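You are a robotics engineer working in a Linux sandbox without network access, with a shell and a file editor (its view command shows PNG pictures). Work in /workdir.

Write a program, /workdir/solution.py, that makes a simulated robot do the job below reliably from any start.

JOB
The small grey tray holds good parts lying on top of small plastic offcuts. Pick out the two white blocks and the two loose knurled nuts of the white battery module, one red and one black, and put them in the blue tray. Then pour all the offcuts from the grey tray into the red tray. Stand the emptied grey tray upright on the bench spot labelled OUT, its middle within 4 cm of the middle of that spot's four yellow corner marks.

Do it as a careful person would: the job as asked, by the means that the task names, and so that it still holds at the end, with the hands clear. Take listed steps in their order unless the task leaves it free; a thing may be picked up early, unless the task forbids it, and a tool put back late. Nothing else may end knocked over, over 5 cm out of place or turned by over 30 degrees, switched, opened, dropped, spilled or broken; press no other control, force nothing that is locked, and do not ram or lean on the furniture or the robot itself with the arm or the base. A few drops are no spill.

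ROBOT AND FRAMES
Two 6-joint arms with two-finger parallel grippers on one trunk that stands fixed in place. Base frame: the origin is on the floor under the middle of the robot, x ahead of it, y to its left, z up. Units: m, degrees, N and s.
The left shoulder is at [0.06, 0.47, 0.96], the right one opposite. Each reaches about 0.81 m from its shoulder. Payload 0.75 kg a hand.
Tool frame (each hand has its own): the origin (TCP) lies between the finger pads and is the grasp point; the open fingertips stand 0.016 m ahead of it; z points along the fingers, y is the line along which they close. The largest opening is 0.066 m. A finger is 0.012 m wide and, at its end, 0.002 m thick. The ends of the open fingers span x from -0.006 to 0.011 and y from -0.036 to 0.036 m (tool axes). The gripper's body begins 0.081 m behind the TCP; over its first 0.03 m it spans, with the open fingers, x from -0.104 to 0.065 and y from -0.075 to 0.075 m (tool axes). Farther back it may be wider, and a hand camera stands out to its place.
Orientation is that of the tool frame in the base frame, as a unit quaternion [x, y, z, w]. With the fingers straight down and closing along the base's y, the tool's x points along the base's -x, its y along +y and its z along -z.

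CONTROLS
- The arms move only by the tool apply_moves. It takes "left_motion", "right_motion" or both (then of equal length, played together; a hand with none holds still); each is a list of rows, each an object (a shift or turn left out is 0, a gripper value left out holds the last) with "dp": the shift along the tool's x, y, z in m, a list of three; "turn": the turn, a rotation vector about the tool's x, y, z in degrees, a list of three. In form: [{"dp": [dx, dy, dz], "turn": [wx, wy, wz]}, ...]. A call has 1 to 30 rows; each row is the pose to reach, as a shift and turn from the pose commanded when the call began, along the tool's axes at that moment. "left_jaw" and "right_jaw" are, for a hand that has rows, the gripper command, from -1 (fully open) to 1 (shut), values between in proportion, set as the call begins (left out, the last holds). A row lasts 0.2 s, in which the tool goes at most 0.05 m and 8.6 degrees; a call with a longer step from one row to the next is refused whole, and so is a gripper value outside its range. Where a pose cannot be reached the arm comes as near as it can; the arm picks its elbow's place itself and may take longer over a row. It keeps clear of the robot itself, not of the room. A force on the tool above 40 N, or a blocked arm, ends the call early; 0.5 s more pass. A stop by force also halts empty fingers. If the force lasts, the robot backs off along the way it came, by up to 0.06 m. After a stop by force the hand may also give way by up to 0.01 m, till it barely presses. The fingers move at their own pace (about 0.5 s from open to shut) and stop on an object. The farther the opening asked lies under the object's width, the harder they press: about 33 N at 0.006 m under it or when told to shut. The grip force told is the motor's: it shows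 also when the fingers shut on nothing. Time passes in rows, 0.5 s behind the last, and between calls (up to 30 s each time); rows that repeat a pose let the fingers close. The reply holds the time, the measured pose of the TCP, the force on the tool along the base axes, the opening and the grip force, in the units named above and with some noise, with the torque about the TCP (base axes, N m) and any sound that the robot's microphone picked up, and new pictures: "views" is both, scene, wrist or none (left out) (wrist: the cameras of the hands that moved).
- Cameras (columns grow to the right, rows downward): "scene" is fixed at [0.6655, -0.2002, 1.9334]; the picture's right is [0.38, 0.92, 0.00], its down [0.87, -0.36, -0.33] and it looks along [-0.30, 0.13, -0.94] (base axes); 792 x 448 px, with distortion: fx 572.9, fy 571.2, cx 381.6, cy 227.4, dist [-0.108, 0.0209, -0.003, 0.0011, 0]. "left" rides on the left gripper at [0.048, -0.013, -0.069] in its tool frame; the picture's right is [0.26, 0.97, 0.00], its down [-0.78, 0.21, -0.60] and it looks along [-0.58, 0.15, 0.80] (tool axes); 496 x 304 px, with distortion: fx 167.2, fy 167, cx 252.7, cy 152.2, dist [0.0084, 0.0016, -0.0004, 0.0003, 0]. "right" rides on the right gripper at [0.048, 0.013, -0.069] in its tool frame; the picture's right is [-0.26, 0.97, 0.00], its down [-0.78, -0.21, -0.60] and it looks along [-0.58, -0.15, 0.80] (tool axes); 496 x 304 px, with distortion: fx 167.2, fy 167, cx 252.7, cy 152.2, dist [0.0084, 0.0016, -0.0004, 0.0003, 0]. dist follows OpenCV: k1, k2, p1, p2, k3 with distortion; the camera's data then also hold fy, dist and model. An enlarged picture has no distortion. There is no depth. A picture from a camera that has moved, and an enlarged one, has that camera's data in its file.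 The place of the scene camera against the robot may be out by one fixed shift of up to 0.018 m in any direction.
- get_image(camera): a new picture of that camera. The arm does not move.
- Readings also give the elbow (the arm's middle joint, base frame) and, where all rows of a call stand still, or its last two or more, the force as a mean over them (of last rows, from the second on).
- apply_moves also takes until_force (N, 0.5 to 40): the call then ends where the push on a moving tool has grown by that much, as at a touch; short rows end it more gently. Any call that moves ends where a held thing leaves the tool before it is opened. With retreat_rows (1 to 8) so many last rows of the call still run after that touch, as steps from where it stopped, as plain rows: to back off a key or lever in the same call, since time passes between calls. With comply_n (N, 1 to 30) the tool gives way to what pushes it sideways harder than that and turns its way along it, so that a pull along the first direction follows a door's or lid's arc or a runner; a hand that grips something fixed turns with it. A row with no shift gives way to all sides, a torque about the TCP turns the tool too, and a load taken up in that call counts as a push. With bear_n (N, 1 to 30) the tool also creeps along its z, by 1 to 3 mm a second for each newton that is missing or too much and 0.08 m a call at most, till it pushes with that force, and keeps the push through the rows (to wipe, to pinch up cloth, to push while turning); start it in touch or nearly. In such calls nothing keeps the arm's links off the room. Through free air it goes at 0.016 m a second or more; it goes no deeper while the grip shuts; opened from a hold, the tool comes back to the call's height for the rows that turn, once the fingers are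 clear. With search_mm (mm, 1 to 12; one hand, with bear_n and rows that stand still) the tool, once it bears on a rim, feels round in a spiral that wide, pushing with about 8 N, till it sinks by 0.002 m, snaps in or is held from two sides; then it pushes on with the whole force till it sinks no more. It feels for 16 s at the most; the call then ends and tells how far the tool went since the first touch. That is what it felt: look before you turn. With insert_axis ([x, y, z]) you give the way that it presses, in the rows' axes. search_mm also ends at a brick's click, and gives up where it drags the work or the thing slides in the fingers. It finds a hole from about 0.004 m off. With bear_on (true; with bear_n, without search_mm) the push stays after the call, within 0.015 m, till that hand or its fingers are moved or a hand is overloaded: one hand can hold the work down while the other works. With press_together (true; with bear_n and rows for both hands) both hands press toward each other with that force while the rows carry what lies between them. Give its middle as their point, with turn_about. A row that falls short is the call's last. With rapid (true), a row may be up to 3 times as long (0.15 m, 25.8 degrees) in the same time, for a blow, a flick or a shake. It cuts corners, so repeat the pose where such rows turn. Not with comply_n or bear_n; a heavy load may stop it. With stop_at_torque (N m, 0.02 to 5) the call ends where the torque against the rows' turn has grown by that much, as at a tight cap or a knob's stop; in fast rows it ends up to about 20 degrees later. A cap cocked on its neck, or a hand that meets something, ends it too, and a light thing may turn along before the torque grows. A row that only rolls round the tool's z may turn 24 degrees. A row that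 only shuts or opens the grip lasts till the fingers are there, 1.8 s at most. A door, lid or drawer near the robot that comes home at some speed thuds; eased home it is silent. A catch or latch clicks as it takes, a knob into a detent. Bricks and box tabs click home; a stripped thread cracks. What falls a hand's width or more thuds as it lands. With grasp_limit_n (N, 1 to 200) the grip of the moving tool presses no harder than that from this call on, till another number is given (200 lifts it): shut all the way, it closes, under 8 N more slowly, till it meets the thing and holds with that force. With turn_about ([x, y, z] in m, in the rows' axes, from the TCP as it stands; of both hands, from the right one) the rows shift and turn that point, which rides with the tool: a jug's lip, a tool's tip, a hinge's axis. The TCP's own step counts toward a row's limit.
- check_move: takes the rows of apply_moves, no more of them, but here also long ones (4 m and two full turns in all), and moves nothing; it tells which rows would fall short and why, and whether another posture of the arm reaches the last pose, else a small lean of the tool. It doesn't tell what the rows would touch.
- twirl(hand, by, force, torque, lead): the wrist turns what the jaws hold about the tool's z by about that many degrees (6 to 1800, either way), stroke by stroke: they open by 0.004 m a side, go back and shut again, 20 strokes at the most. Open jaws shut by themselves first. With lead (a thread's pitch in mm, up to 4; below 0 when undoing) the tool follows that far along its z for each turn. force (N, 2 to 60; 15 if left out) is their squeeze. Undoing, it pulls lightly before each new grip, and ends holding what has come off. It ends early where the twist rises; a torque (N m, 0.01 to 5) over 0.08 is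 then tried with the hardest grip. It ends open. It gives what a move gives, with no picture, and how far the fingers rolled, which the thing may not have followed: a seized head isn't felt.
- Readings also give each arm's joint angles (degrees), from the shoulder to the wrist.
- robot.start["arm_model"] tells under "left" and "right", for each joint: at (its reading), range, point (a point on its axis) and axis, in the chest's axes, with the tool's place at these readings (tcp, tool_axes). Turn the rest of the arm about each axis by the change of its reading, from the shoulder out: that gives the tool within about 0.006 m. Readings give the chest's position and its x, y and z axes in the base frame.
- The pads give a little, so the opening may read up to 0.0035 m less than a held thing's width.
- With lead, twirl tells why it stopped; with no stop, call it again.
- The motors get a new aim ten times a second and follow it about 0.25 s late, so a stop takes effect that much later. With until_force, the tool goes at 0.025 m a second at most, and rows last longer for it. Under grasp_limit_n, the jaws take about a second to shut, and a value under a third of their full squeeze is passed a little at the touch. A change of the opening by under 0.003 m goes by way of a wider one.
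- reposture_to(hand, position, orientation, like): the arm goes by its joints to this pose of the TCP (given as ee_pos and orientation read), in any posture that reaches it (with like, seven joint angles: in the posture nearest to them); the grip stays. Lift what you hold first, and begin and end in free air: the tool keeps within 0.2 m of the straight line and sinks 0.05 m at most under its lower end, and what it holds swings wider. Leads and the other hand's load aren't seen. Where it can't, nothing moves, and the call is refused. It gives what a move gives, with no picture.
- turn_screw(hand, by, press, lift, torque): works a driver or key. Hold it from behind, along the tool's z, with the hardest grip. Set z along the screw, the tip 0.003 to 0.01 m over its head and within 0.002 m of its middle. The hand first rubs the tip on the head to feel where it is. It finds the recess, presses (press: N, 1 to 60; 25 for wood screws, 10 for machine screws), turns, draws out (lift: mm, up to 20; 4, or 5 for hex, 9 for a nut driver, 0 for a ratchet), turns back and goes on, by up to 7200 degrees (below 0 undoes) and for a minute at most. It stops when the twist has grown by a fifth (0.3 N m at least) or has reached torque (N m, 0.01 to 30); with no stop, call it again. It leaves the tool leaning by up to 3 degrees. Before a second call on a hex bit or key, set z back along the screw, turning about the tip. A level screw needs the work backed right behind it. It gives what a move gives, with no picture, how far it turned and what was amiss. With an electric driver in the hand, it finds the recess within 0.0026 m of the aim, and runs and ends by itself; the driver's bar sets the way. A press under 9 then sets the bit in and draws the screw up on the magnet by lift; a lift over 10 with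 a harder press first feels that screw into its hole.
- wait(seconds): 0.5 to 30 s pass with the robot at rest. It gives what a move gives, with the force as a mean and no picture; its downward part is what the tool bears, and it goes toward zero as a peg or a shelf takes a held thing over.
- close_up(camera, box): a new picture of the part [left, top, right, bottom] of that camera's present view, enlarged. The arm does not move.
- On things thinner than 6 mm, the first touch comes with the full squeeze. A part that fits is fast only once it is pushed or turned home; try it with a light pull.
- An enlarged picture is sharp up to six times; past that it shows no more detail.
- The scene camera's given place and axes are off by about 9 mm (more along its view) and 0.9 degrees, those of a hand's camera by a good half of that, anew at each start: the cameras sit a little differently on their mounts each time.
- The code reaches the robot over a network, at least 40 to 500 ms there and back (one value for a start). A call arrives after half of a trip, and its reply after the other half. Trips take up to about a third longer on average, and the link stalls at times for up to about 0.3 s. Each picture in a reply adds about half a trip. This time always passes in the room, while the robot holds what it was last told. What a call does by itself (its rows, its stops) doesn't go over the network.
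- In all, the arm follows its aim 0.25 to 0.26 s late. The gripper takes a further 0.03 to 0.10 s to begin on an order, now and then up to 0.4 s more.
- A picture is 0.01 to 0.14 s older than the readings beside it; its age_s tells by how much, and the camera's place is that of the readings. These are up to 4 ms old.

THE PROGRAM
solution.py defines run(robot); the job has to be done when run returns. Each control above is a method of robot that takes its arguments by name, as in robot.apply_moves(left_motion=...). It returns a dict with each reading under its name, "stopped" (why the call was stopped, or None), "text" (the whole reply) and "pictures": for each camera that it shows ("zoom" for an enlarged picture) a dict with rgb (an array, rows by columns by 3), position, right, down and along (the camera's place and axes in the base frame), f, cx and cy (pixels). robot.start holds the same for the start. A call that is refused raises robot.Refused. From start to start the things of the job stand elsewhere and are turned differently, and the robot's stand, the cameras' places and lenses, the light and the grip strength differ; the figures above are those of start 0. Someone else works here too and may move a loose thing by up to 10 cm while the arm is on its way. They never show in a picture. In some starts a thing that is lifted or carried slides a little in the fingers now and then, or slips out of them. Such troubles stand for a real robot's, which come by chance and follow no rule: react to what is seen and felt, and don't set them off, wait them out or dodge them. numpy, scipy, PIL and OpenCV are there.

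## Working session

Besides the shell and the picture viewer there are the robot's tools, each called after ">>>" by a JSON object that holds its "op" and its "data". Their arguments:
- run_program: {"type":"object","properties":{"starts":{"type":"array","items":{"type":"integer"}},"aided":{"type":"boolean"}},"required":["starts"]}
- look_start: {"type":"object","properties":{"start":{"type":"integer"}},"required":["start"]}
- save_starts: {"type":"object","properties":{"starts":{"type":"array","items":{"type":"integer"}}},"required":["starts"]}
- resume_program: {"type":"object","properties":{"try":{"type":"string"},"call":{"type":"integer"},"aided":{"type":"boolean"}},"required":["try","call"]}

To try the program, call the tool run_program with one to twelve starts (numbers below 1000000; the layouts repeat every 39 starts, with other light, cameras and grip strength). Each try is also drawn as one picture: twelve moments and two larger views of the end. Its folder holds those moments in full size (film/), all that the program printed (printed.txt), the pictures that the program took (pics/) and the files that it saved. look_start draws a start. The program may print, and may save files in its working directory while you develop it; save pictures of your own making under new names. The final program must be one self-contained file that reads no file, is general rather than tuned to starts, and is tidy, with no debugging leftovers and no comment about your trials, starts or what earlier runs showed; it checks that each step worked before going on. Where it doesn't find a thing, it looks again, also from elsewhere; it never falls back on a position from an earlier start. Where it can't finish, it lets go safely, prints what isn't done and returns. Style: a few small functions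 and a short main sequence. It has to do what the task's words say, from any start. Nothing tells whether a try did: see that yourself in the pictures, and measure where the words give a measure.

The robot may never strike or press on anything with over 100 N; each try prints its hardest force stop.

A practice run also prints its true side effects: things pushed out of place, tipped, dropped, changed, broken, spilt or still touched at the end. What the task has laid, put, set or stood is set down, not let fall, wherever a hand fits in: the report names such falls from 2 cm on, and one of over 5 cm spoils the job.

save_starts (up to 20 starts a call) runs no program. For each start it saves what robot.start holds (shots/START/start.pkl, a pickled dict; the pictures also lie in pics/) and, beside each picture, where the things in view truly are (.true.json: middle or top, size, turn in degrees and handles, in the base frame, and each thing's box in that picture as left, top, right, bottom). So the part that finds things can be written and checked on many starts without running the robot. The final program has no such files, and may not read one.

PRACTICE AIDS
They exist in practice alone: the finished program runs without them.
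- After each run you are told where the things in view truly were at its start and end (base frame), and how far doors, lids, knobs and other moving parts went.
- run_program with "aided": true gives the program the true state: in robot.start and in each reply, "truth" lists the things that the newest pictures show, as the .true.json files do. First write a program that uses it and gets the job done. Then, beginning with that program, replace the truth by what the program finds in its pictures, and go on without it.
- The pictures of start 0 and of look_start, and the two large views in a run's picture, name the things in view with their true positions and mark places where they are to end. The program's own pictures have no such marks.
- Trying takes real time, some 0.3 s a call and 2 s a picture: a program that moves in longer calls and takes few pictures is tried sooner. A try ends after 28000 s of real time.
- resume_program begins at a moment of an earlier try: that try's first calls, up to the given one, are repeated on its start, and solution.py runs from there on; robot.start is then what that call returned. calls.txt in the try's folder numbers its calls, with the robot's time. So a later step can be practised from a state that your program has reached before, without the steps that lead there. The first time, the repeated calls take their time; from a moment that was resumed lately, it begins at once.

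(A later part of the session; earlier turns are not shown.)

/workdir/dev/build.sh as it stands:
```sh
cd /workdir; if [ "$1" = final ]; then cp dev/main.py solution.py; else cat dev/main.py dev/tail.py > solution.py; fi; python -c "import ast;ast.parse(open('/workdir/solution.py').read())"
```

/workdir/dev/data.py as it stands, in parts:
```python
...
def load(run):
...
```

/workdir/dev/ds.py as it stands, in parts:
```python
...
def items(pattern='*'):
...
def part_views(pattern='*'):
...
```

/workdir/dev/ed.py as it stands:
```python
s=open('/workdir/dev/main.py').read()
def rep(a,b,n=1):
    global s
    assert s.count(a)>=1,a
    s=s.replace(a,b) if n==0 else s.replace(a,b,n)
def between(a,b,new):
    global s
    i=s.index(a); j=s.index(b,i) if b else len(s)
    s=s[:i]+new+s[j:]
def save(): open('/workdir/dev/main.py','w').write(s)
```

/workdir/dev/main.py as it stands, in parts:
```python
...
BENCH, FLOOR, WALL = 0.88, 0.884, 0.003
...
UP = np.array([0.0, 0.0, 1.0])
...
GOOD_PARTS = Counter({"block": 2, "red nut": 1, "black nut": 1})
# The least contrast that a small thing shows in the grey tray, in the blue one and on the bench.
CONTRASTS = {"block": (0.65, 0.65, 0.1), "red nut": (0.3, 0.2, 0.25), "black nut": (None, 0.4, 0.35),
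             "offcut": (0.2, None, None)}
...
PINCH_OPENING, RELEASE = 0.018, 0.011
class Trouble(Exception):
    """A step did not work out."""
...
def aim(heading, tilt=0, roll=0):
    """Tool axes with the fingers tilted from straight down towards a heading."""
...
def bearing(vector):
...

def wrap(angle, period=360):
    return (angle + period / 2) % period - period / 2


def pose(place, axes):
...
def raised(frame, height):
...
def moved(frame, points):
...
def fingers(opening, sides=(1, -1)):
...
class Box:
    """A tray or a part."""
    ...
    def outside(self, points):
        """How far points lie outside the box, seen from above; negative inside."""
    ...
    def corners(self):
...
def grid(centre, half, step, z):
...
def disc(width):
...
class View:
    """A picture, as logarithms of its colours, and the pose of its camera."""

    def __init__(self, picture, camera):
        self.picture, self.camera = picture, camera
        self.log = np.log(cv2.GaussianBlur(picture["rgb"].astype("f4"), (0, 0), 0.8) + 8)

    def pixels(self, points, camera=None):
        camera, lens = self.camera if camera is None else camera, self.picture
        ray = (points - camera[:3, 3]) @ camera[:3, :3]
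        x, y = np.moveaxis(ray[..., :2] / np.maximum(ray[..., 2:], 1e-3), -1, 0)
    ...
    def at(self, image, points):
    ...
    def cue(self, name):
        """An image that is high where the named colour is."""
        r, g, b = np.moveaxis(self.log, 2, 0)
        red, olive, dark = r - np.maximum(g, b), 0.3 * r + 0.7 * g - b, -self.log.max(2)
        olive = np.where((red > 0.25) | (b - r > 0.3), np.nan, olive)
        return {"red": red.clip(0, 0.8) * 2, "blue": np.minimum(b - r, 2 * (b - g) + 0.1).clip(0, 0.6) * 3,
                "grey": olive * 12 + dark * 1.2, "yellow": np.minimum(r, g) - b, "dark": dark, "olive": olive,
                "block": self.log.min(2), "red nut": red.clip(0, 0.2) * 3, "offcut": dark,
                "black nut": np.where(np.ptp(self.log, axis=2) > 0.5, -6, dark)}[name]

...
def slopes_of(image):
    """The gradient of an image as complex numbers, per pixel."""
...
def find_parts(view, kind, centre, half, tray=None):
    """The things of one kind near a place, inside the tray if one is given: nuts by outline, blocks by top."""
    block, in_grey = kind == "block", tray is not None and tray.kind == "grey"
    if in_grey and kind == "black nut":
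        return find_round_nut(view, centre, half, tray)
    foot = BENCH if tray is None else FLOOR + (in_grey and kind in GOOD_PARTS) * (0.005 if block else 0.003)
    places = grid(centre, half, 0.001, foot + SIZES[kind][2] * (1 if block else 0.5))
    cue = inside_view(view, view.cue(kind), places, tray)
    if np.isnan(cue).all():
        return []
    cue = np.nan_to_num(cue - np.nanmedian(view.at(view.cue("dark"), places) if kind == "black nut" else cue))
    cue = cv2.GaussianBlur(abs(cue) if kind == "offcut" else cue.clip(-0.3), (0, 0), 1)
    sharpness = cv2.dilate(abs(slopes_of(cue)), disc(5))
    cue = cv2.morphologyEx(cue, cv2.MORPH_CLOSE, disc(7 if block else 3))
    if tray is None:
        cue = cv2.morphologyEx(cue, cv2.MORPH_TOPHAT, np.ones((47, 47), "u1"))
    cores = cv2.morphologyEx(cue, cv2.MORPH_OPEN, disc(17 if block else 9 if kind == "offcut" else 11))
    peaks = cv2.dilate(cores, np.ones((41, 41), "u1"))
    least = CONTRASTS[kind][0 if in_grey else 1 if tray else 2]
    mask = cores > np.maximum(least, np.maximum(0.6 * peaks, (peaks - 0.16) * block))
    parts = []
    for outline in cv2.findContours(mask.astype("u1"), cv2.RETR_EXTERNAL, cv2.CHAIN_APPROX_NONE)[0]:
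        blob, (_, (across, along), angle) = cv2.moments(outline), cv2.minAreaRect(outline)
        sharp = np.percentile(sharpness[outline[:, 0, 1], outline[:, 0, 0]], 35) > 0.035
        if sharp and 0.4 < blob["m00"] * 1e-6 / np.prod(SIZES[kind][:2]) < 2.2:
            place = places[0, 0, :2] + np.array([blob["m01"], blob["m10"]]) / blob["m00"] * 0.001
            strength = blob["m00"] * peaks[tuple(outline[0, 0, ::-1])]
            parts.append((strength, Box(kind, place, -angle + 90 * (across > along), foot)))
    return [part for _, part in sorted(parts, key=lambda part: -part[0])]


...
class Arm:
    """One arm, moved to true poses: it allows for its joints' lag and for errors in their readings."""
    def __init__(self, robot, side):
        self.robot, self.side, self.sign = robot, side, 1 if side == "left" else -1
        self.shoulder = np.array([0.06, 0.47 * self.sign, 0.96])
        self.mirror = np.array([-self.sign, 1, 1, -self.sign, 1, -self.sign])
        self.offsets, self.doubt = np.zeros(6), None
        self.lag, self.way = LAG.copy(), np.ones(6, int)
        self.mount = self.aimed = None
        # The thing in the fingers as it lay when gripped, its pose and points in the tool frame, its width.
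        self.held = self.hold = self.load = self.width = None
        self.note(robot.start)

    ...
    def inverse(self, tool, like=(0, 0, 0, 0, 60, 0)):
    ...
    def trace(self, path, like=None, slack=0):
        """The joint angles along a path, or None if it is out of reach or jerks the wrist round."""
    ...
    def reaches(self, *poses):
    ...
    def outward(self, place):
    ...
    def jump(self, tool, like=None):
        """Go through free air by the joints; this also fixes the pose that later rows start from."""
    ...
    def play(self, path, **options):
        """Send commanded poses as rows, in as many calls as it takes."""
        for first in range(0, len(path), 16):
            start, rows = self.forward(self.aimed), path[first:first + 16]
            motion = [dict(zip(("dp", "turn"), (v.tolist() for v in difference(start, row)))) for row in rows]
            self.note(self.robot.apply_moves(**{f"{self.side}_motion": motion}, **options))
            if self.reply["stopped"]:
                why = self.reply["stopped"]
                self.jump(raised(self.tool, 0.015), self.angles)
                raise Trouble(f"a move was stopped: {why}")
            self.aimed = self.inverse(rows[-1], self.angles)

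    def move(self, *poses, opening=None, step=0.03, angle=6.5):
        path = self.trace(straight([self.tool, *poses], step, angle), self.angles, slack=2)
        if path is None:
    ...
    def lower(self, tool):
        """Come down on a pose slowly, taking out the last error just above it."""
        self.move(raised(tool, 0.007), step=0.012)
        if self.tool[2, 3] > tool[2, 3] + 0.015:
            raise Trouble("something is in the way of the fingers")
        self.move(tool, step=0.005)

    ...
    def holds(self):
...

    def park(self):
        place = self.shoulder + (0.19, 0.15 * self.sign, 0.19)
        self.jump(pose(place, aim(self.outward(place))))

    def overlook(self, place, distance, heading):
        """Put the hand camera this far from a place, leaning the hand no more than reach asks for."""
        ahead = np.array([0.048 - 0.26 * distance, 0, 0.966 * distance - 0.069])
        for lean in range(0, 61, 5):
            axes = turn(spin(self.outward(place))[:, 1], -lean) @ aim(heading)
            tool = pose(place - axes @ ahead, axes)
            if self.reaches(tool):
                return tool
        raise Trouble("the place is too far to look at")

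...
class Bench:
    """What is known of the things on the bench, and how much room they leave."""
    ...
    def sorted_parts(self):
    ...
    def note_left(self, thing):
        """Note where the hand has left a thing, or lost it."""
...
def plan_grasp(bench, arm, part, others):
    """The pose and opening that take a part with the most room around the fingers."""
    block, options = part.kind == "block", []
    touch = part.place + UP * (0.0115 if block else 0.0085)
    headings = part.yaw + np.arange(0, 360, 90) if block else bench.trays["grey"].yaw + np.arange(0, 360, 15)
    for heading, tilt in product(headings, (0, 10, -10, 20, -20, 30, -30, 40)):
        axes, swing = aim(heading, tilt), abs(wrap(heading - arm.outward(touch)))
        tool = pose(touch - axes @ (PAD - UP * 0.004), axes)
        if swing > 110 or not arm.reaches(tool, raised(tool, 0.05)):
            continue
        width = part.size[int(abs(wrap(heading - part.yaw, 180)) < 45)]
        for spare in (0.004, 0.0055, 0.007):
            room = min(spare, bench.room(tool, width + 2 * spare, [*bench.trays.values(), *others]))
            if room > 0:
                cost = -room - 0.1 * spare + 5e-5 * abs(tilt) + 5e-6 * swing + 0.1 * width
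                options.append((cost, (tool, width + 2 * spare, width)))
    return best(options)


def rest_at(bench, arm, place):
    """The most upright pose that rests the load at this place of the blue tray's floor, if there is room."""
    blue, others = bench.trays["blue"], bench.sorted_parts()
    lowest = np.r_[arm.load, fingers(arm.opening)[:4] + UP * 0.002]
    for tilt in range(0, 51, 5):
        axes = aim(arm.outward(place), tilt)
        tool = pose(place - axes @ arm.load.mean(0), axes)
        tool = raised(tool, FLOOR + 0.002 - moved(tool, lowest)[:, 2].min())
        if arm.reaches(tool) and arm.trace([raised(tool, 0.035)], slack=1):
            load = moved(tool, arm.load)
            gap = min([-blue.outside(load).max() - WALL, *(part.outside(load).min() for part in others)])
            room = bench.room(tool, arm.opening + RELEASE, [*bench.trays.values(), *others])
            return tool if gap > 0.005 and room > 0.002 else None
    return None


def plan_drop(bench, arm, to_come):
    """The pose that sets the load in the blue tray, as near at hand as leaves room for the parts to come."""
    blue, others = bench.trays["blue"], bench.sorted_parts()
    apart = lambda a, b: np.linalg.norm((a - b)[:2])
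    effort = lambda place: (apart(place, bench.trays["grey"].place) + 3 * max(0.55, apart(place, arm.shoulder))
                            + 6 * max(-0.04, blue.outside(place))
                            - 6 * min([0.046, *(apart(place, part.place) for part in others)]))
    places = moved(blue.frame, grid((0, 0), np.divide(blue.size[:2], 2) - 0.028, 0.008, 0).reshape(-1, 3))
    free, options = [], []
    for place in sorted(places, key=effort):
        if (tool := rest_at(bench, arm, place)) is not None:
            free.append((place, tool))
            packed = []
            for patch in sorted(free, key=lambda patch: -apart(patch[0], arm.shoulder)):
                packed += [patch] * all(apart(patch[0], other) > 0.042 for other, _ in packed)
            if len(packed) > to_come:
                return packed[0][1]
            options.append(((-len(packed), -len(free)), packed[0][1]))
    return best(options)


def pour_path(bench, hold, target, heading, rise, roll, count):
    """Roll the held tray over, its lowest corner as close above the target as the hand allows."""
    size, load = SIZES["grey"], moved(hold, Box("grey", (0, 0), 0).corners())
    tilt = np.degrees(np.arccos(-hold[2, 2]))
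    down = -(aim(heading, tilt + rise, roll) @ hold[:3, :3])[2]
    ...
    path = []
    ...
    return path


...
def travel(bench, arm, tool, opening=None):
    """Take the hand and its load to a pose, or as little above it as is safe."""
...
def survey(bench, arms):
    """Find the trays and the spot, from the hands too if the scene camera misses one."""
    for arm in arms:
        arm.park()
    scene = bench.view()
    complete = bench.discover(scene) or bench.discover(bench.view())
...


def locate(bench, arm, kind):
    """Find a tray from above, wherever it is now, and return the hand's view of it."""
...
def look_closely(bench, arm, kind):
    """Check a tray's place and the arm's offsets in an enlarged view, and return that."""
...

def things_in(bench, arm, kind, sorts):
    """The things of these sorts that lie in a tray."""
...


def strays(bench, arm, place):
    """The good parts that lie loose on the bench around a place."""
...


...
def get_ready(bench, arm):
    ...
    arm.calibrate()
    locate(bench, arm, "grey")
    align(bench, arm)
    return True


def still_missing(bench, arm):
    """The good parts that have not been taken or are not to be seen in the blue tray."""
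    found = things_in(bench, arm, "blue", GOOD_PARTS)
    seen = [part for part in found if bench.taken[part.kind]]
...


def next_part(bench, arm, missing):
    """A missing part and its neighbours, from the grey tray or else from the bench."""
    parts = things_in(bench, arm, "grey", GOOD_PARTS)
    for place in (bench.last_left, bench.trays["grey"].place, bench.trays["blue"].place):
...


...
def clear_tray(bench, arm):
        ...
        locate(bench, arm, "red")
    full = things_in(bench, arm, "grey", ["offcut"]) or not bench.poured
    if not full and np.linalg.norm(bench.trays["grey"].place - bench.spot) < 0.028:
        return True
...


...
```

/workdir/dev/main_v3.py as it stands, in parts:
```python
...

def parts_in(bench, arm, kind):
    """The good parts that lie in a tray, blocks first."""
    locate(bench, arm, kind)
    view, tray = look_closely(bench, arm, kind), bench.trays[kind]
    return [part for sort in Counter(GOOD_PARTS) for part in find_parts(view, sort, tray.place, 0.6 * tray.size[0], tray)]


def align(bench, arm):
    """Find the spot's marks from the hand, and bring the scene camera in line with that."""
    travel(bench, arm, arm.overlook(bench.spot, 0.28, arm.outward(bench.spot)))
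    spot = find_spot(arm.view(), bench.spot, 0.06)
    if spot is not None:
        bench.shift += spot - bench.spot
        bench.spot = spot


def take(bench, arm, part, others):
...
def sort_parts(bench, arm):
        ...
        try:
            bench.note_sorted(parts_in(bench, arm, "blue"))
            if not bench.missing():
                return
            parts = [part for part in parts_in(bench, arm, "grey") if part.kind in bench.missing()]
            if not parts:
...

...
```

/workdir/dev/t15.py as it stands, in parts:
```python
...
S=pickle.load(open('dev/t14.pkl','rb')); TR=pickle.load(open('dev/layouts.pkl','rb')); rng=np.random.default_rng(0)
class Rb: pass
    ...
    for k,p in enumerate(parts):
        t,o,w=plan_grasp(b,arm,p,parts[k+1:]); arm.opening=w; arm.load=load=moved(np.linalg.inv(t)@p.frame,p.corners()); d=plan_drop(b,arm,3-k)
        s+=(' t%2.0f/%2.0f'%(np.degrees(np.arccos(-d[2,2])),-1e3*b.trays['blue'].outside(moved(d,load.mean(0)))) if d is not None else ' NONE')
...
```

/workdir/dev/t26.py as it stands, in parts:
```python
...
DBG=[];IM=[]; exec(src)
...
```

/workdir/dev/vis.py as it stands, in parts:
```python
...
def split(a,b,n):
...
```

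View /workdir/dev/a.png

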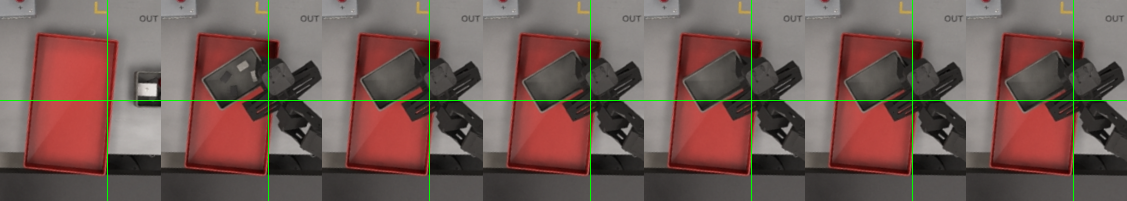

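```bash
cd /workdir/dev && python - <<'E'
from ed import *
rep('''        self.mount = self.aimed = None
''','''        self.rest = pose(self.shoulder + (0.19, 0.15 * self.sign, 0.19), aim(38 * self.sign))
        self.mount = self.aimed = None
''')
between("    def park(self):","    def overlook(","")
rep('''    for arm in arms:
        arm.park()
''','''    for arm in arms:
        arm.jump(arm.rest)
''')
rep("            arm.park()\n","            arm.jump(arm.rest)\n")
rep("        arm.park()\n","        travel(bench, arm, arm.rest)\n")
rep('''            self.aimed = self.inverse(rows[-1], self.angles)
''','''            self.aimed = self.inverse(rows[-1], self.angles)
            if self.held and not self.holds():
                raise Trouble(f"the {self.held.name} has slipped out")
''')
rep("tool[2, 3] + 0.015:","tool[2, 3] + 0.019:")
rep('''    block, options = part.kind == "block", []
''','''    block, options = part.kind == "block", []
    # A hand that must lean to reach the blue tray grasps leaning, so that the part comes down flatter.
    lean = np.interp(np.linalg.norm(bench.trays["blue"].place - arm.shoulder), (0.6 if block else 0.7, 0.76), (0, 25))
''')
rep("5e-5 * abs(tilt)","5e-5 * abs(tilt - lean)")
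rep('''    cue = np.nan_to_num(cue - np.nanmedian(view.at(view.cue("dark"), places) if kind == "black nut" else cue))
    cue = cv2.GaussianBlur(abs(cue) if kind == "offcut" else cue.clip(-0.3), (0, 0), 1)
    sharpness = cv2.dilate(abs(slopes_of(cue)), disc(5))
    cue = cv2.morphologyEx(cue, cv2.MORPH_CLOSE, disc(7 if block else 3))
''','''    cue -= np.nanmedian(view.at(view.cue("dark"), places) if kind == "black nut" else cue)
    cue = abs(cue) if kind == "offcut" else cue.clip(-0.3)
    sharpness = cv2.dilate(abs(slopes_of(cv2.blur(cue, (1, 1)))), disc(5))
    cue = cv2.morphologyEx(cv2.GaussianBlur(np.nan_to_num(cue), (0, 0), 1), cv2.MORPH_CLOSE, disc(7 if block else 3))
'''.replace("cv2.blur(cue, (1, 1))","cue"))
rep("outline[:, 0, 0]], 35) > 0.035","outline[:, 0, 0]], 50) > 0.045")
between("def things_in(","def strays(",'''def parts_in(bench, arm, kind):
    """The good parts that lie in a tray, blocks first."""
    locate(bench, arm, kind)
    view, tray = look_closely(bench, arm, kind), bench.trays[kind]
    return [part for sort in GOOD_PARTS for part in find_parts(view, sort, tray.place, 0.6 * tray.size[0], tray)]


def offcuts_left(bench, arm):
    """Take the arm away and look into the grey tray with the scene camera."""
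    travel(bench, arm, arm.rest)
    tray = bench.trays["grey"]
    view = bench.view(moved(tray.frame, tray.corners() * 1.5))
    return find_parts(view, "offcut", tray.place, 0.07, tray)


''')
rep('things_in(bench, arm, "blue", GOOD_PARTS)','parts_in(bench, arm, "blue")')
rep('things_in(bench, arm, "grey", GOOD_PARTS)','parts_in(bench, arm, "grey")')
rep('''    full = things_in(bench, arm, "grey", ["offcut"]) or not bench.poured
''','''    locate(bench, arm, "grey")
    look_closely(bench, arm, "grey")
    full = offcuts_left(bench, arm) or not bench.poured
''')
rep("red.clip(0, 0.2) * 3","red.clip(0, 0.17) * 3.5")
rep('"red nut": (0.3, 0.2, 0.25)','"red nut": (0.3, 0.15, 0.25)')
save()
E
cd ..; python dev/collect2.py; python dev/t24.py; cat > dev/t28.py <<'E'
from t26 import *
import collections; R=collections.defaultdict(list)
for run,it,v,tray in part_views():
    if tray is None: continue
    for k in it['kinds']:
        DBG.clear(); find_parts(v,k,tray.place,.6*tray.size[0],tray)
        for d in DBG:
            if .4<d[1]<2.2: R[tray.kind,k].append(d[2])
for k,v in R.items(): print(k,len(v),np.sort(v)[:12]*100,np.median(v))
E
sed -i 's/\]\], 35)/]], 50)/' dev/t26.py; cd dev; python t28.py; cd ..; sed -i "s/t,o,w=plan_grasp(b,arm,p,parts\[k+1:\]);/t,o,w=plan_grasp(b,arm,p,parts[k+1:]); s+=' g%2.0f,%2.0f'%(np.degrees(np.arccos(-t[2,2])),(o-w)*1e3);/" dev/t15.py; python dev/t15.py 0 1 2 4 9 10 11 13 22 25 29 30
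```

```text
014_start2 14; 014_start25 14; 014_start29 14; 014_start38 17; 014_start39 14; 014_start48 14; 013_start39 33 blue red nut 1 want 0 [array([-30.9,  29.5])]
013_start39 44 blue red nut 1 want 0 [array([-30.6,  30. ])]
013_start39 55 blue red nut 1 want 0 [array([-30.6,  30.2])]
013_start39 84 blue red nut 1 want 0 [array([-30. ,  29.9])]
014_start38 50 blue block 1 want 2 [array([60.6, 46. ])]
014_start38 53 grey block 1 want 0 [array([ 0.5, 31.7])]
014_start38 68 blue block 2 want 3 [array([24.3, 30.5]), array([62.1, 44.8])]
014_start38 87 blue block 2 want 3 [array([24.3, 30.7]), array([61.3, 44.8])]
014_start38 106 blue block 2 want 3 [array([24.2, 30.5]), array([61.5, 44.8])]
014_start39 33 blue red nut 1 want 0 [array([57.2, 42.3])]
014_start39 51 blue red nut 2 want 0 [array([-11.5,  13.3]), array([57.8, 41.6])]
014_start39 69 blue red nut 3 want 1 [array([-53.9, -12.4]), array([-11.4,  13.4]), array([58. , 41.5])]
014_start39 87 blue red nut 3 want 1 [array([-54.1, -12. ]), array([-11. ,  13.1]), array([58.6, 40.9])]
205 pos [0.  1.5 1.7 2.2 2.9 6.  6.  6.5] 0.7735048 neg [5.5 5.5 5.6 5.6 5.8 7. ] P [-16.1  -2.8] [-17.1  -4.9 -15.4   2. ]
('grey', 'block') 101 [21.92 26.5  26.88 26.92 27.3  28.79 29.1  29.35 30.32 30.67 30.86 31.5 ] 0.39631596
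('grey', 'red nut') 75 [16.49 16.82 17.12 17.13 17.33 20.31 20.32 20.79 21.01 21.04 21.04 21.05] 0.27250752
('blue', 'block') 65 [15.13 16.31 17.49 19.58 19.78 19.8  20.62 21.26 22.08 22.36 22.96 23.15] 0.34784538
('blue', 'red nut') 27 [ 6.88  6.97  7.07  7.18  7.41  7.61  7.72  7.78  7.84  7.84  7.97 24.85] 0.29880452
('blue', 'black nut') 8 [41.44 46.01 48.44 51.64 52.64 53.86 56.66 59.47] 0.52142394
('grey', 'offcut') 30 [ 2.47  4.9   6.48  7.04  7.36  7.9   8.13  8.18  9.95  9.99 12.06 12.98] 0.16054714
 0 l g10, 8 t20/54 g10, 8 t20/67 g10,14 t15/35 g 0,14 t10/27 0.5s |  1 l g10, 8 t45/43 g10, 8 t40/67 g20,14 t35/38 g 0,14 t20/27 0.6s
 2 l g10, 8 t35/43 g10, 8 t35/67 g10,14 t25/30 g 0,14 t25/38 0.6s |  4 l g10, 8 t40/62 g10, 8 t40/51 g10,14 t30/35 g 0,14 t30/27 0.5s |  9 l g10, 8 t45/75 g10, 8 t40/35 g20,14 t35/38 g 0,14 t30/30 0.5s
10 l g10, 8 t40/67 g10, 8 t35/35 g20,14 t35/35 g 0,14 t30/30 0.5s | 11 l g10, 8 t45/43 g10, 8 t45/67 g20,14 t35/38 g 0,14 t30/35 0.7s
13 l g10, 8 t40/43 g10, 8 t40/43 g20,14 t35/43 g 0,14 t30/35 0.5s
22 l g10, 8 t45/43 g10, 8 t45/67 g20,14 t40/38 g 0,14 t25/27 0.6s | 25 l g10, 8 t50/43 g10, 8 t45/67 g20,14 t40/38 g 0,14 t30/35 0.7s
29 l g10, 8 t50/38 g10, 8 t50/59 g20,14 t40/38 g 0,14 NONE 2.3s
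30 l g10, 8 t45/43 g10, 8 t45/59 g20,14 t35/46 g 0,14 t35/30 0.6s | 
```

```bash
cd /workdir/dev && python - <<'E'
from ed import *
rep('''        self.log = np.log(cv2.GaussianBlur(picture["rgb"].astype("f4"), (0, 0), 0.8) + 8)
''','''        self.log = np.log(cv2.GaussianBlur(picture["rgb"].astype("f4"), (0, 0), 0.8) + 8)
        tints = (self.log - self.log.mean(2, keepdims=True))[::4, ::4].reshape(-1, 3)
        neutral = (abs(tints).max(1) < 0.2) & (self.log[::4, ::4, 1].ravel() > 4)
        self.log -= np.median(tints[neutral], 0) if neutral.any() else 0
''')
rep("as logarithms of its colours, and","as white-balanced logarithms of its colours, and")
rep('"red nut": (0.3, 0.15, 0.25)','"red nut": (0.3, 0.25, 0.25)')
rep("np.divide(blue.size[:2], 2) - 0.028, 0.008","np.divide(blue.size[:2], 2) - 0.022, 0.0075")
save()
E
cd ..; python dev/t24.py | grep -v "014_start38 .* block"; cd dev; python t28.py; cd ..;  python dev/t15.py 29 29 29 29 29 29 29 29 25 25 25 9 9 | sed 's/ g..,..//g'
```

```text
205 pos [2.9 6.  6.2 6.4 6.4 6.5 6.6 6.6] 0.7793998 neg [5.5 5.6 5.6 5.8 7.  8.3] P [-16.1  -2.8] [-17.1  -4.5 -15.4   0.3]
('grey', 'block') 101 [21.87 26.51 26.92 27.11 27.2  29.59 29.65 30.2  30.46 30.96 31.33 31.5 ] 0.4182244
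('grey', 'red nut') 75 [26.75 26.76 26.86 27.08 27.34 27.37 27.44 27.45 27.55 27.57 27.57 27.58] 0.28263378
('blue', 'block') 65 [15.21 15.57 19.41 19.45 19.71 21.26 21.79 22.24 22.25 22.31 22.34 22.55] 0.33958405
('blue', 'red nut') 16 [27.81 28.53 29.87 30.11 30.26 30.39 30.4  30.42 30.76 30.78 30.8  30.87] 0.30587524
('blue', 'black nut') 8 [43.37 46.48 46.81 50.94 51.74 53.95 56.81 59.47] 0.513381
('grey', 'offcut') 30 [ 2.52  4.76  7.1   7.43  7.99  8.01  8.14 10.03 10.3  10.94 11.22 11.88] 0.16341539
29 l t50/68 t50/42 t40/38 NONE 3.2s
29 l t50/68 t50/42 t40/42 NONE 3.3s
29 l t50/68 t50/35 t40/35 NONE 3.3s
29 l t50/68 t50/42 t40/42 NONE 3.5s
29 l t50/68 t50/42 t40/42 NONE 3.4s
29 l t50/68 t50/35 t40/38 NONE 3.3s
29 l t50/68 t50/42 t40/38 NONE 3.3s
29 l t50/68 t50/42 t40/35 NONE 2.9s
25 l t50/37 t45/60 t40/35 t30/30 0.7s
25 l t50/37 t45/60 t45/43 t30/30 0.7s
25 l t50/37 t45/60 t40/35 t30/35 0.7s
 9 l t45/53 t45/45 t30/28 t30/35 0.6s
 9 l t45/53 t50/60 t35/42 t30/28 0.6s
```

```bash
cd /workdir && cat > dev/t29.py <<'E'
exec(open('dev/t15.py').read().split('for i in')[0])
i=29; r=Rb(); r.start=pickle.load(open(f'shots/{i}/start.pkl','rb')); b=Bench(r); tr,b.spot,b.clutter=S[i]; b.clutter=b.clutter.astype('f4')
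b.trays={k:Box(k,t.place,t.yaw) for k,t in tr.items()}; g=b.trays['grey']=Box('grey',TR[i]['scrap tray'][:2],90); arm=Arm(r,'left')
if sys.argv[1:]: b.trays['blue']=Box('blue',(.547,-.138),90)
blue=b.trays['blue']
parts=[Box('block',g.place+(0,-.034,0),90,.889),Box('block',g.place+(0,.035,0),90,.889),Box('red nut',g.place+(.016,-.002,0),0,.887),Box('black nut',g.place+(-.016,-.001,0),0,.887)]
rows=['']*14
for k,p in enumerate(parts):
    t,o,w=plan_grasp(b,arm,p,parts[k+1:]); arm.opening=w; arm.load=load=moved(np.linalg.inv(t)@p.frame,p.corners()); d=plan_drop(b,arm,3-k)
    for n,x in enumerate(np.arange(-.0525,.05,.0075)):
        for y in np.arange(.09,0,-.0075):
            q=blue.place+(x,y,0); e=rest_at(b,arm,q)
            rows[n]+=' **' if d is not None and np.linalg.norm((moved(d,load.mean(0))-q)[:2])<.003 else '  .' if e is None else ' %2.0f'%np.degrees(np.arccos(-e[2,2]))
        rows[n]+=' |'
    if d is not None: b.note_left(Box(p.kind,moved(d,load.mean(0)),bearing((d@np.linalg.inv(t)@p.frame)[:3,0])))
print('\n'.join(rows))
E
python dev/t29.py; python dev/t29.py 1
```

```text
  .  .  .  .  .  .  .  .  .  .  .  . |  .  .  .  .  .  .  .  .  .  .  .  . |  .  .  .  .  .  .  .  .  .  .  .  . |  .  .  .  .  .  .  .  .  .  .  .  . |
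  .  .  .  .  .  .  .  .  .  .  .  . |  .  .  .  .  .  .  .  .  .  .  .  . |  .  .  .  .  .  .  .  .  .  .  .  . |  .  .  .  .  .  .  .  .  .  .  .  . |
  .  . 40 40 40 45 45 45 50 50 50  . |  .  . 40  .  .  .  .  .  .  .  .  . |  .  . 35 40 **  .  .  .  .  .  .  . |  .  .  .  .  .  .  .  .  .  .  .  . |
  .  . 40 40 45 45 45 50 50 50  .  . |  .  .  .  .  .  .  .  .  .  .  .  . |  .  . 40 40  .  .  .  .  .  .  .  . |  .  .  .  .  .  .  .  .  .  .  .  . |
  .  . 40 40 45 45 50 50 50  .  .  . |  .  .  .  .  .  .  .  .  .  .  .  . |  .  . 40  .  .  .  .  .  .  .  .  . |  .  .  .  .  .  .  .  .  .  .  .  . |
  .  . 40 45 45 45 50 50  .  .  .  . |  .  .  .  .  .  .  .  .  .  .  .  . |  .  .  .  .  .  .  .  .  .  .  .  . |  .  .  .  .  .  .  .  .  .  .  .  . |
  .  . 45 45 45 50 50 **  .  .  .  . |  .  .  .  .  .  .  .  .  .  .  .  . |  .  .  .  .  .  .  .  .  .  .  .  . |  .  .  .  .  .  .  .  .  .  .  .  . |
  .  . 45 45 50 50 50  .  .  .  .  . |  .  .  .  .  .  .  .  .  .  .  .  . |  .  .  .  .  .  .  .  .  .  .  .  . |  .  .  .  .  .  .  .  .  .  .  .  . |
  .  . 45 50 50 50  .  .  .  .  .  . |  .  .  .  .  .  .  .  .  .  .  .  . |  .  .  .  .  .  .  .  .  .  .  .  . |  .  .  .  .  .  .  .  .  .  .  .  . |
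  .  . 50 50 50  .  .  .  .  .  .  . |  .  . 50  .  .  .  .  .  .  .  .  . |  .  .  .  .  .  .  .  .  .  .  .  . |  .  .  .  .  .  .  .  .  .  .  .  . |
  .  . 50 50  .  .  .  .  .  .  .  . |  .  . 50 **  .  .  .  .  .  .  .  . |  .  .  .  .  .  .  .  .  .  .  .  . |  .  .  .  .  .  .  .  .  .  .  .  . |
  .  . 50  .  .  .  .  .  .  .  .  . |  .  . 50  .  .  .  .  .  .  .  .  . |  .  .  .  .  .  .  .  .  .  .  .  . |  .  .  .  .  .  .  .  .  .  .  .  . |
  .  .  .  .  .  .  .  .  .  .  .  . |  .  .  .  .  .  .  .  .  .  .  .  . |  .  .  .  .  .  .  .  .  .  .  .  . |  .  .  .  .  .  .  .  .  .  .  .  . |
  .  .  .  .  .  .  .  .  .  .  .  . |  .  .  .  .  .  .  .  .  .  .  .  . |  .  .  .  .  .  .  .  .  .  .  .  . |  .  .  .  .  .  .  .  .  .  .  .  . |
  .  .  .  .  .  .  .  .  .  .  .  . |  .  .  .  .  .  .  .  .  .  .  .  . |  .  .  .  .  .  .  .  .  .  .  .  . |  .  .  .  .  .  .  .  .  .  .  .  . |
  .  .  .  .  .  .  .  .  .  .  .  . |  .  .  .  .  .  .  .  .  .  .  .  . |  .  .  .  .  .  .  .  .  .  .  .  . |  .  .  .  .  .  .  .  .  .  .  .  . |
  .  . 35 40 40 40 45 45 45 50 50 50 |  .  . 35 40  .  .  .  .  .  .  .  . |  .  . 35 35 40 **  .  .  .  .  .  . |  .  .  .  .  .  .  .  .  .  .  .  . |
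  .  . 40 40 40 45 45 45 50 50 50  . |  .  . 40  .  .  .  .  .  .  .  .  . |  .  . 35 40 40  .  .  .  .  .  .  . |  .  .  .  .  .  .  .  .  .  .  .  . |
  .  . 40 40 40 45 45 45 50 50  .  . |  .  . 40  .  .  .  .  .  .  .  .  . |  .  . 40 40  .  .  .  .  .  .  .  . |  .  .  .  .  .  .  .  .  .  .  .  . |
  .  . 40 40 45 45 45 50 50  .  .  . |  .  .  .  .  .  .  .  .  .  .  .  . |  .  . 40  .  .  .  .  .  .  .  .  . |  .  .  .  .  .  .  .  .  .  .  .  . |
  .  . 40 45 45 45 50 50 **  .  .  . |  .  .  .  .  .  .  .  .  .  .  .  . |  .  .  .  .  .  .  .  .  .  .  .  . |  .  .  .  .  .  .  .  .  .  .  .  . |
  .  . 45 45 45 50 50 50  .  .  .  . |  .  . 45  .  .  .  .  .  .  .  .  . |  .  .  .  .  .  .  .  .  .  .  .  . |  .  .  .  .  .  .  .  .  .  .  .  . |
  .  . 45 45 50 50 50  .  .  .  .  . |  .  . 45  .  .  .  .  .  .  .  .  . |  .  .  .  .  .  .  .  .  .  .  .  . |  .  .  .  .  .  .  .  .  .  .  .  . |
  .  . 45 50 50 50  .  .  .  .  .  . |  .  . 45 50  .  .  .  .  .  .  .  . |  .  .  .  .  .  .  .  .  .  .  .  . |  .  .  .  .  .  .  .  .  .  .  .  . |
  .  . 50 50 50  .  .  .  .  .  .  . |  .  . 50 50 **  .  .  .  .  .  .  . |  .  .  .  .  .  .  .  .  .  .  .  . |  .  .  .  .  .  .  .  .  .  .  .  . |
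  .  . 50 50  .  .  .  .  .  .  .  . |  .  . 50 50  .  .  .  .  .  .  .  . |  .  .  .  .  .  .  .  .  .  .  .  . |  .  .  .  .  .  .  .  .  .  .  .  . |
  .  . 50  .  .  .  .  .  .  .  .  . |  .  . 50  .  .  .  .  .  .  .  .  . |  .  .  .  .  .  .  .  .  .  .  .  . |  .  .  .  .  .  .  .  .  .  .  .  . |
  .  .  .  .  .  .  .  .  .  .  .  . |  .  .  .  .  .  .  .  .  .  .  .  . |  .  .  .  .  .  .  .  .  .  .  .  . |  .  .  .  .  .  .  .  .  .  .  .  . |
```

```bash
cd /workdir/dev && python - <<'E'
from ed import *
rep('''            packed = []
            for patch in sorted(free, key=lambda patch: -apart(patch[0], arm.shoulder)):
''','''            middle, packed = np.mean([patch[0] for patch in free], 0), []
            for patch in sorted(free, key=lambda patch: -2 * apart(patch[0], arm.shoulder) - apart(patch[0], middle)):
''')
save()
E
cd ..;  python dev/t29.py 1 | cut -c1-160| sed -n 2,13p; python dev/t15.py 29 29 29 29 29 29 29 29 25 25 25 9 9 22 11 1 13 30 | sed 's/ g..,..//g'
```

```text
  .  .  .  .  .  .  .  .  .  .  .  . |  .  .  .  .  .  .  .  .  .  .  .  . |  .  .  .  .  .  .  .  .  .  .  .  . |  .  .  .  .  .  .  .  .  .  .  .  . |
  .  . 35 40 40 40 45 45 45 50 50 50 |  .  . 35 40 40 40 45 45 45 50 50 50 |  .  . 35 35  .  .  .  .  .  .  .  . |  .  . ** 40  .  .  .  .  .  .  .  . |
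  .  . 40 40 40 45 45 45 50 50 50  . |  .  . 40 40 40 45 45 45 50 ** 50  . |  .  . 35 40  .  .  .  .  .  .  .  . |  .  . 35 40  .  .  .  .  .  .  .  . |
  .  . 40 40 40 45 45 45 50 50  .  . |  .  . 40 40 40 45 45 45 50 50  .  . |  .  . 40 40  .  .  .  .  .  .  .  . |  .  . 40  .  .  .  .  .  .  .  .  . |
  .  . 40 40 45 45 45 50 50  .  .  . |  .  . 40 40 45 45 45 50 50  .  .  . |  .  . 40 40  .  .  .  .  .  .  .  . |  .  .  .  .  .  .  .  .  .  .  .  . |
  .  . 40 45 45 45 50 50 50  .  .  . |  .  . 40 45 45 45 50 50 50  .  .  . |  .  . 40 45 45  .  .  .  .  .  .  . |  .  .  .  .  .  .  .  .  .  .  .  . |
  .  . 45 45 45 50 50 50  .  .  .  . |  .  .  . 45  . 50 50 50  .  .  .  . |  .  .  .  . 45 **  .  .  .  .  .  . |  .  .  .  .  .  .  .  .  .  .  .  . |
  .  . 45 45 50 50 50  .  .  .  .  . |  .  .  .  .  .  . 50  .  .  .  .  . |  .  .  .  .  .  .  .  .  .  .  .  . |  .  .  .  .  .  .  .  .  .  .  .  . |
  .  . 45 50 50 50  .  .  .  .  .  . |  .  .  .  .  .  .  .  .  .  .  .  . |  .  .  .  .  .  .  .  .  .  .  .  . |  .  .  .  .  .  .  .  .  .  .  .  . |
  .  . 50 50 50  .  .  .  .  .  .  . |  .  .  .  .  .  .  .  .  .  .  .  . |  .  .  .  .  .  .  .  .  .  .  .  . |  .  .  .  .  .  .  .  .  .  .  .  . |
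  .  . 50 50  .  .  .  .  .  .  .  . |  .  .  .  .  .  .  .  .  .  .  .  . |  .  .  .  .  .  .  .  .  .  .  .  . |  .  .  .  .  .  .  .  .  .  .  .  . |
  .  . **  .  .  .  .  .  .  .  .  . |  .  .  .  .  .  .  .  .  .  .  .  . |  .  .  .  .  .  .  .  .  .  .  .  . |  .  .  .  .  .  .  .  .  .  .  .  . |
29 l t50/38 t50/35 t50/65 t40/35 0.8s
29 l t50/38 t50/35 t50/65 t40/35 0.8s
29 l t50/38 t50/35 t45/58 t40/35 1.5s
29 l t50/38 t50/35 t50/65 t40/35 0.8s
29 l t50/38 t50/35 t45/50 NONE 3.0s
29 l t50/38 t50/35 t50/65 t40/35 0.8s
29 l t50/38 t50/35 t50/65 t40/35 0.9s
29 l t50/38 t50/35 t50/65 t40/35 0.8s
25 l t45/38 t45/43 t45/60 t30/30 0.7s
25 l t45/38 t45/43 t45/65 t30/30 0.9s
25 l t45/38 t45/43 t40/52 t30/30 1.4s
 9 l t45/38 t45/67 t30/28 t30/35 0.7s
 9 l t45/38 t45/67 t35/38 t30/28 0.8s
22 l t45/37 t45/67 t35/42 t30/30 0.9s | 11 l t45/38 t45/75 t35/38 t30/28 0.8s
 1 l t40/38 t35/42 t35/38 t25/30 0.7s
13 l t40/38 t40/45 t35/45 t35/35 0.5s
30 l t45/38 t45/65 t35/38 t30/28 0.7s | 
```

```bash
cd /workdir/dev && python - <<'E'
from ed import *
between("def rest_at(","def pour_path(",'''def rest_at(bench, arm, place, others):
    """The most upright pose that rests the load at this place of the blue tray's floor, if there is room."""
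    lowest = np.r_[arm.load, fingers(arm.opening)[:4] + UP * 0.002]
    for tilt in range(0, 51, 5):
        axes = aim(arm.outward(place), tilt)
        tool = pose(place - axes @ arm.load.mean(0), axes)
        tool = raised(tool, FLOOR + 0.002 - moved(tool, lowest)[:, 2].min())
        if arm.reaches(tool) and arm.trace([raised(tool, 0.035)], slack=1):
            load = moved(tool, arm.load)
            gaps = [-bench.trays["blue"].outside(load).max() - WALL, *(part.outside(load).min() for part in others)]
            room = bench.room(tool, arm.opening + RELEASE, [*bench.trays.values(), *others])
            return tool if min(gaps) > 0.005 and room > 0.002 else None
    return None


def pack(patches, shoulder):
    """As many of the (place, pose) patches as can take a part each, the outermost first."""
    middle, packed = np.mean([place for place, _ in patches], 0), []
    for place, tool in sorted(patches, key=lambda patch: -2 * apart(patch[0], shoulder) - apart(patch[0], middle)):
        if all(apart(place, other) > 0.042 for other, _ in packed):
            packed.append((place, tool))
    return packed


def plan_drop(bench, arm, to_come):
    """The pose that sets the load in the blue tray, as near at hand as leaves room for the parts to come."""
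    blue, others = bench.trays["blue"], bench.sorted_parts()
    spacing = lambda place: min([0.046, *(apart(place, part.place) for part in others)])
    effort = lambda place: (apart(place, bench.trays["grey"].place) + 3 * max(0.55, apart(place, arm.shoulder))
                            + 6 * max(-0.04, blue.outside(place)) - 6 * spacing(place))
    places = moved(blue.frame, grid((0, 0), np.divide(blue.size[:2], 2) - 0.022, 0.0075, 0).reshape(-1, 3))
    free = []
    for place in sorted(places, key=effort):
        if (tool := rest_at(bench, arm, place, others)) is not None:
            free.append((place, tool))
            if len(pack(free, arm.shoulder)) > to_come:
                break
    if free:
        return pack(free, arm.shoulder)[0][1]
    crowded = (rest_at(bench, arm, place, []) for place in sorted(places, key=spacing, reverse=True))
    return next((tool for tool in crowded if tool is not None), None)


''')
rep('''def wrap(angle''','''def apart(a, b):
    """The distance between places, seen from above."""
    return np.linalg.norm((a - b)[..., :2], axis=-1)


def wrap(angle''')
save()
E
cd ..;  python dev/t15.py 29 29 29 29 29 29 29 29 3 12| sed 's/ g..,..//g'; sh dev/build.sh
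```

```text
29 l t50/38 t50/35 t50/65 t40/35 0.9s
29 l t50/38 t50/35 t50/65 t40/35 0.8s
29 l t50/38 t50/35 t45/58 t40/35 1.4s
29 l t50/38 t50/35 t50/65 t40/35 0.8s
29 l t50/38 t50/35 t45/50 t50/58 3.0s
29 l t50/38 t50/35 t50/65 t40/35 0.8s
29 l t50/38 t50/35 t50/65 t40/35 0.8s
29 l t50/38 t50/35 t50/65 t40/35 0.8s
 3 r t 0/35 t 0/60 t 0/35 t 0/38 0.5s
12 l t15/38 t20/68 t 5/20 t 5/35 0.6s | 
```

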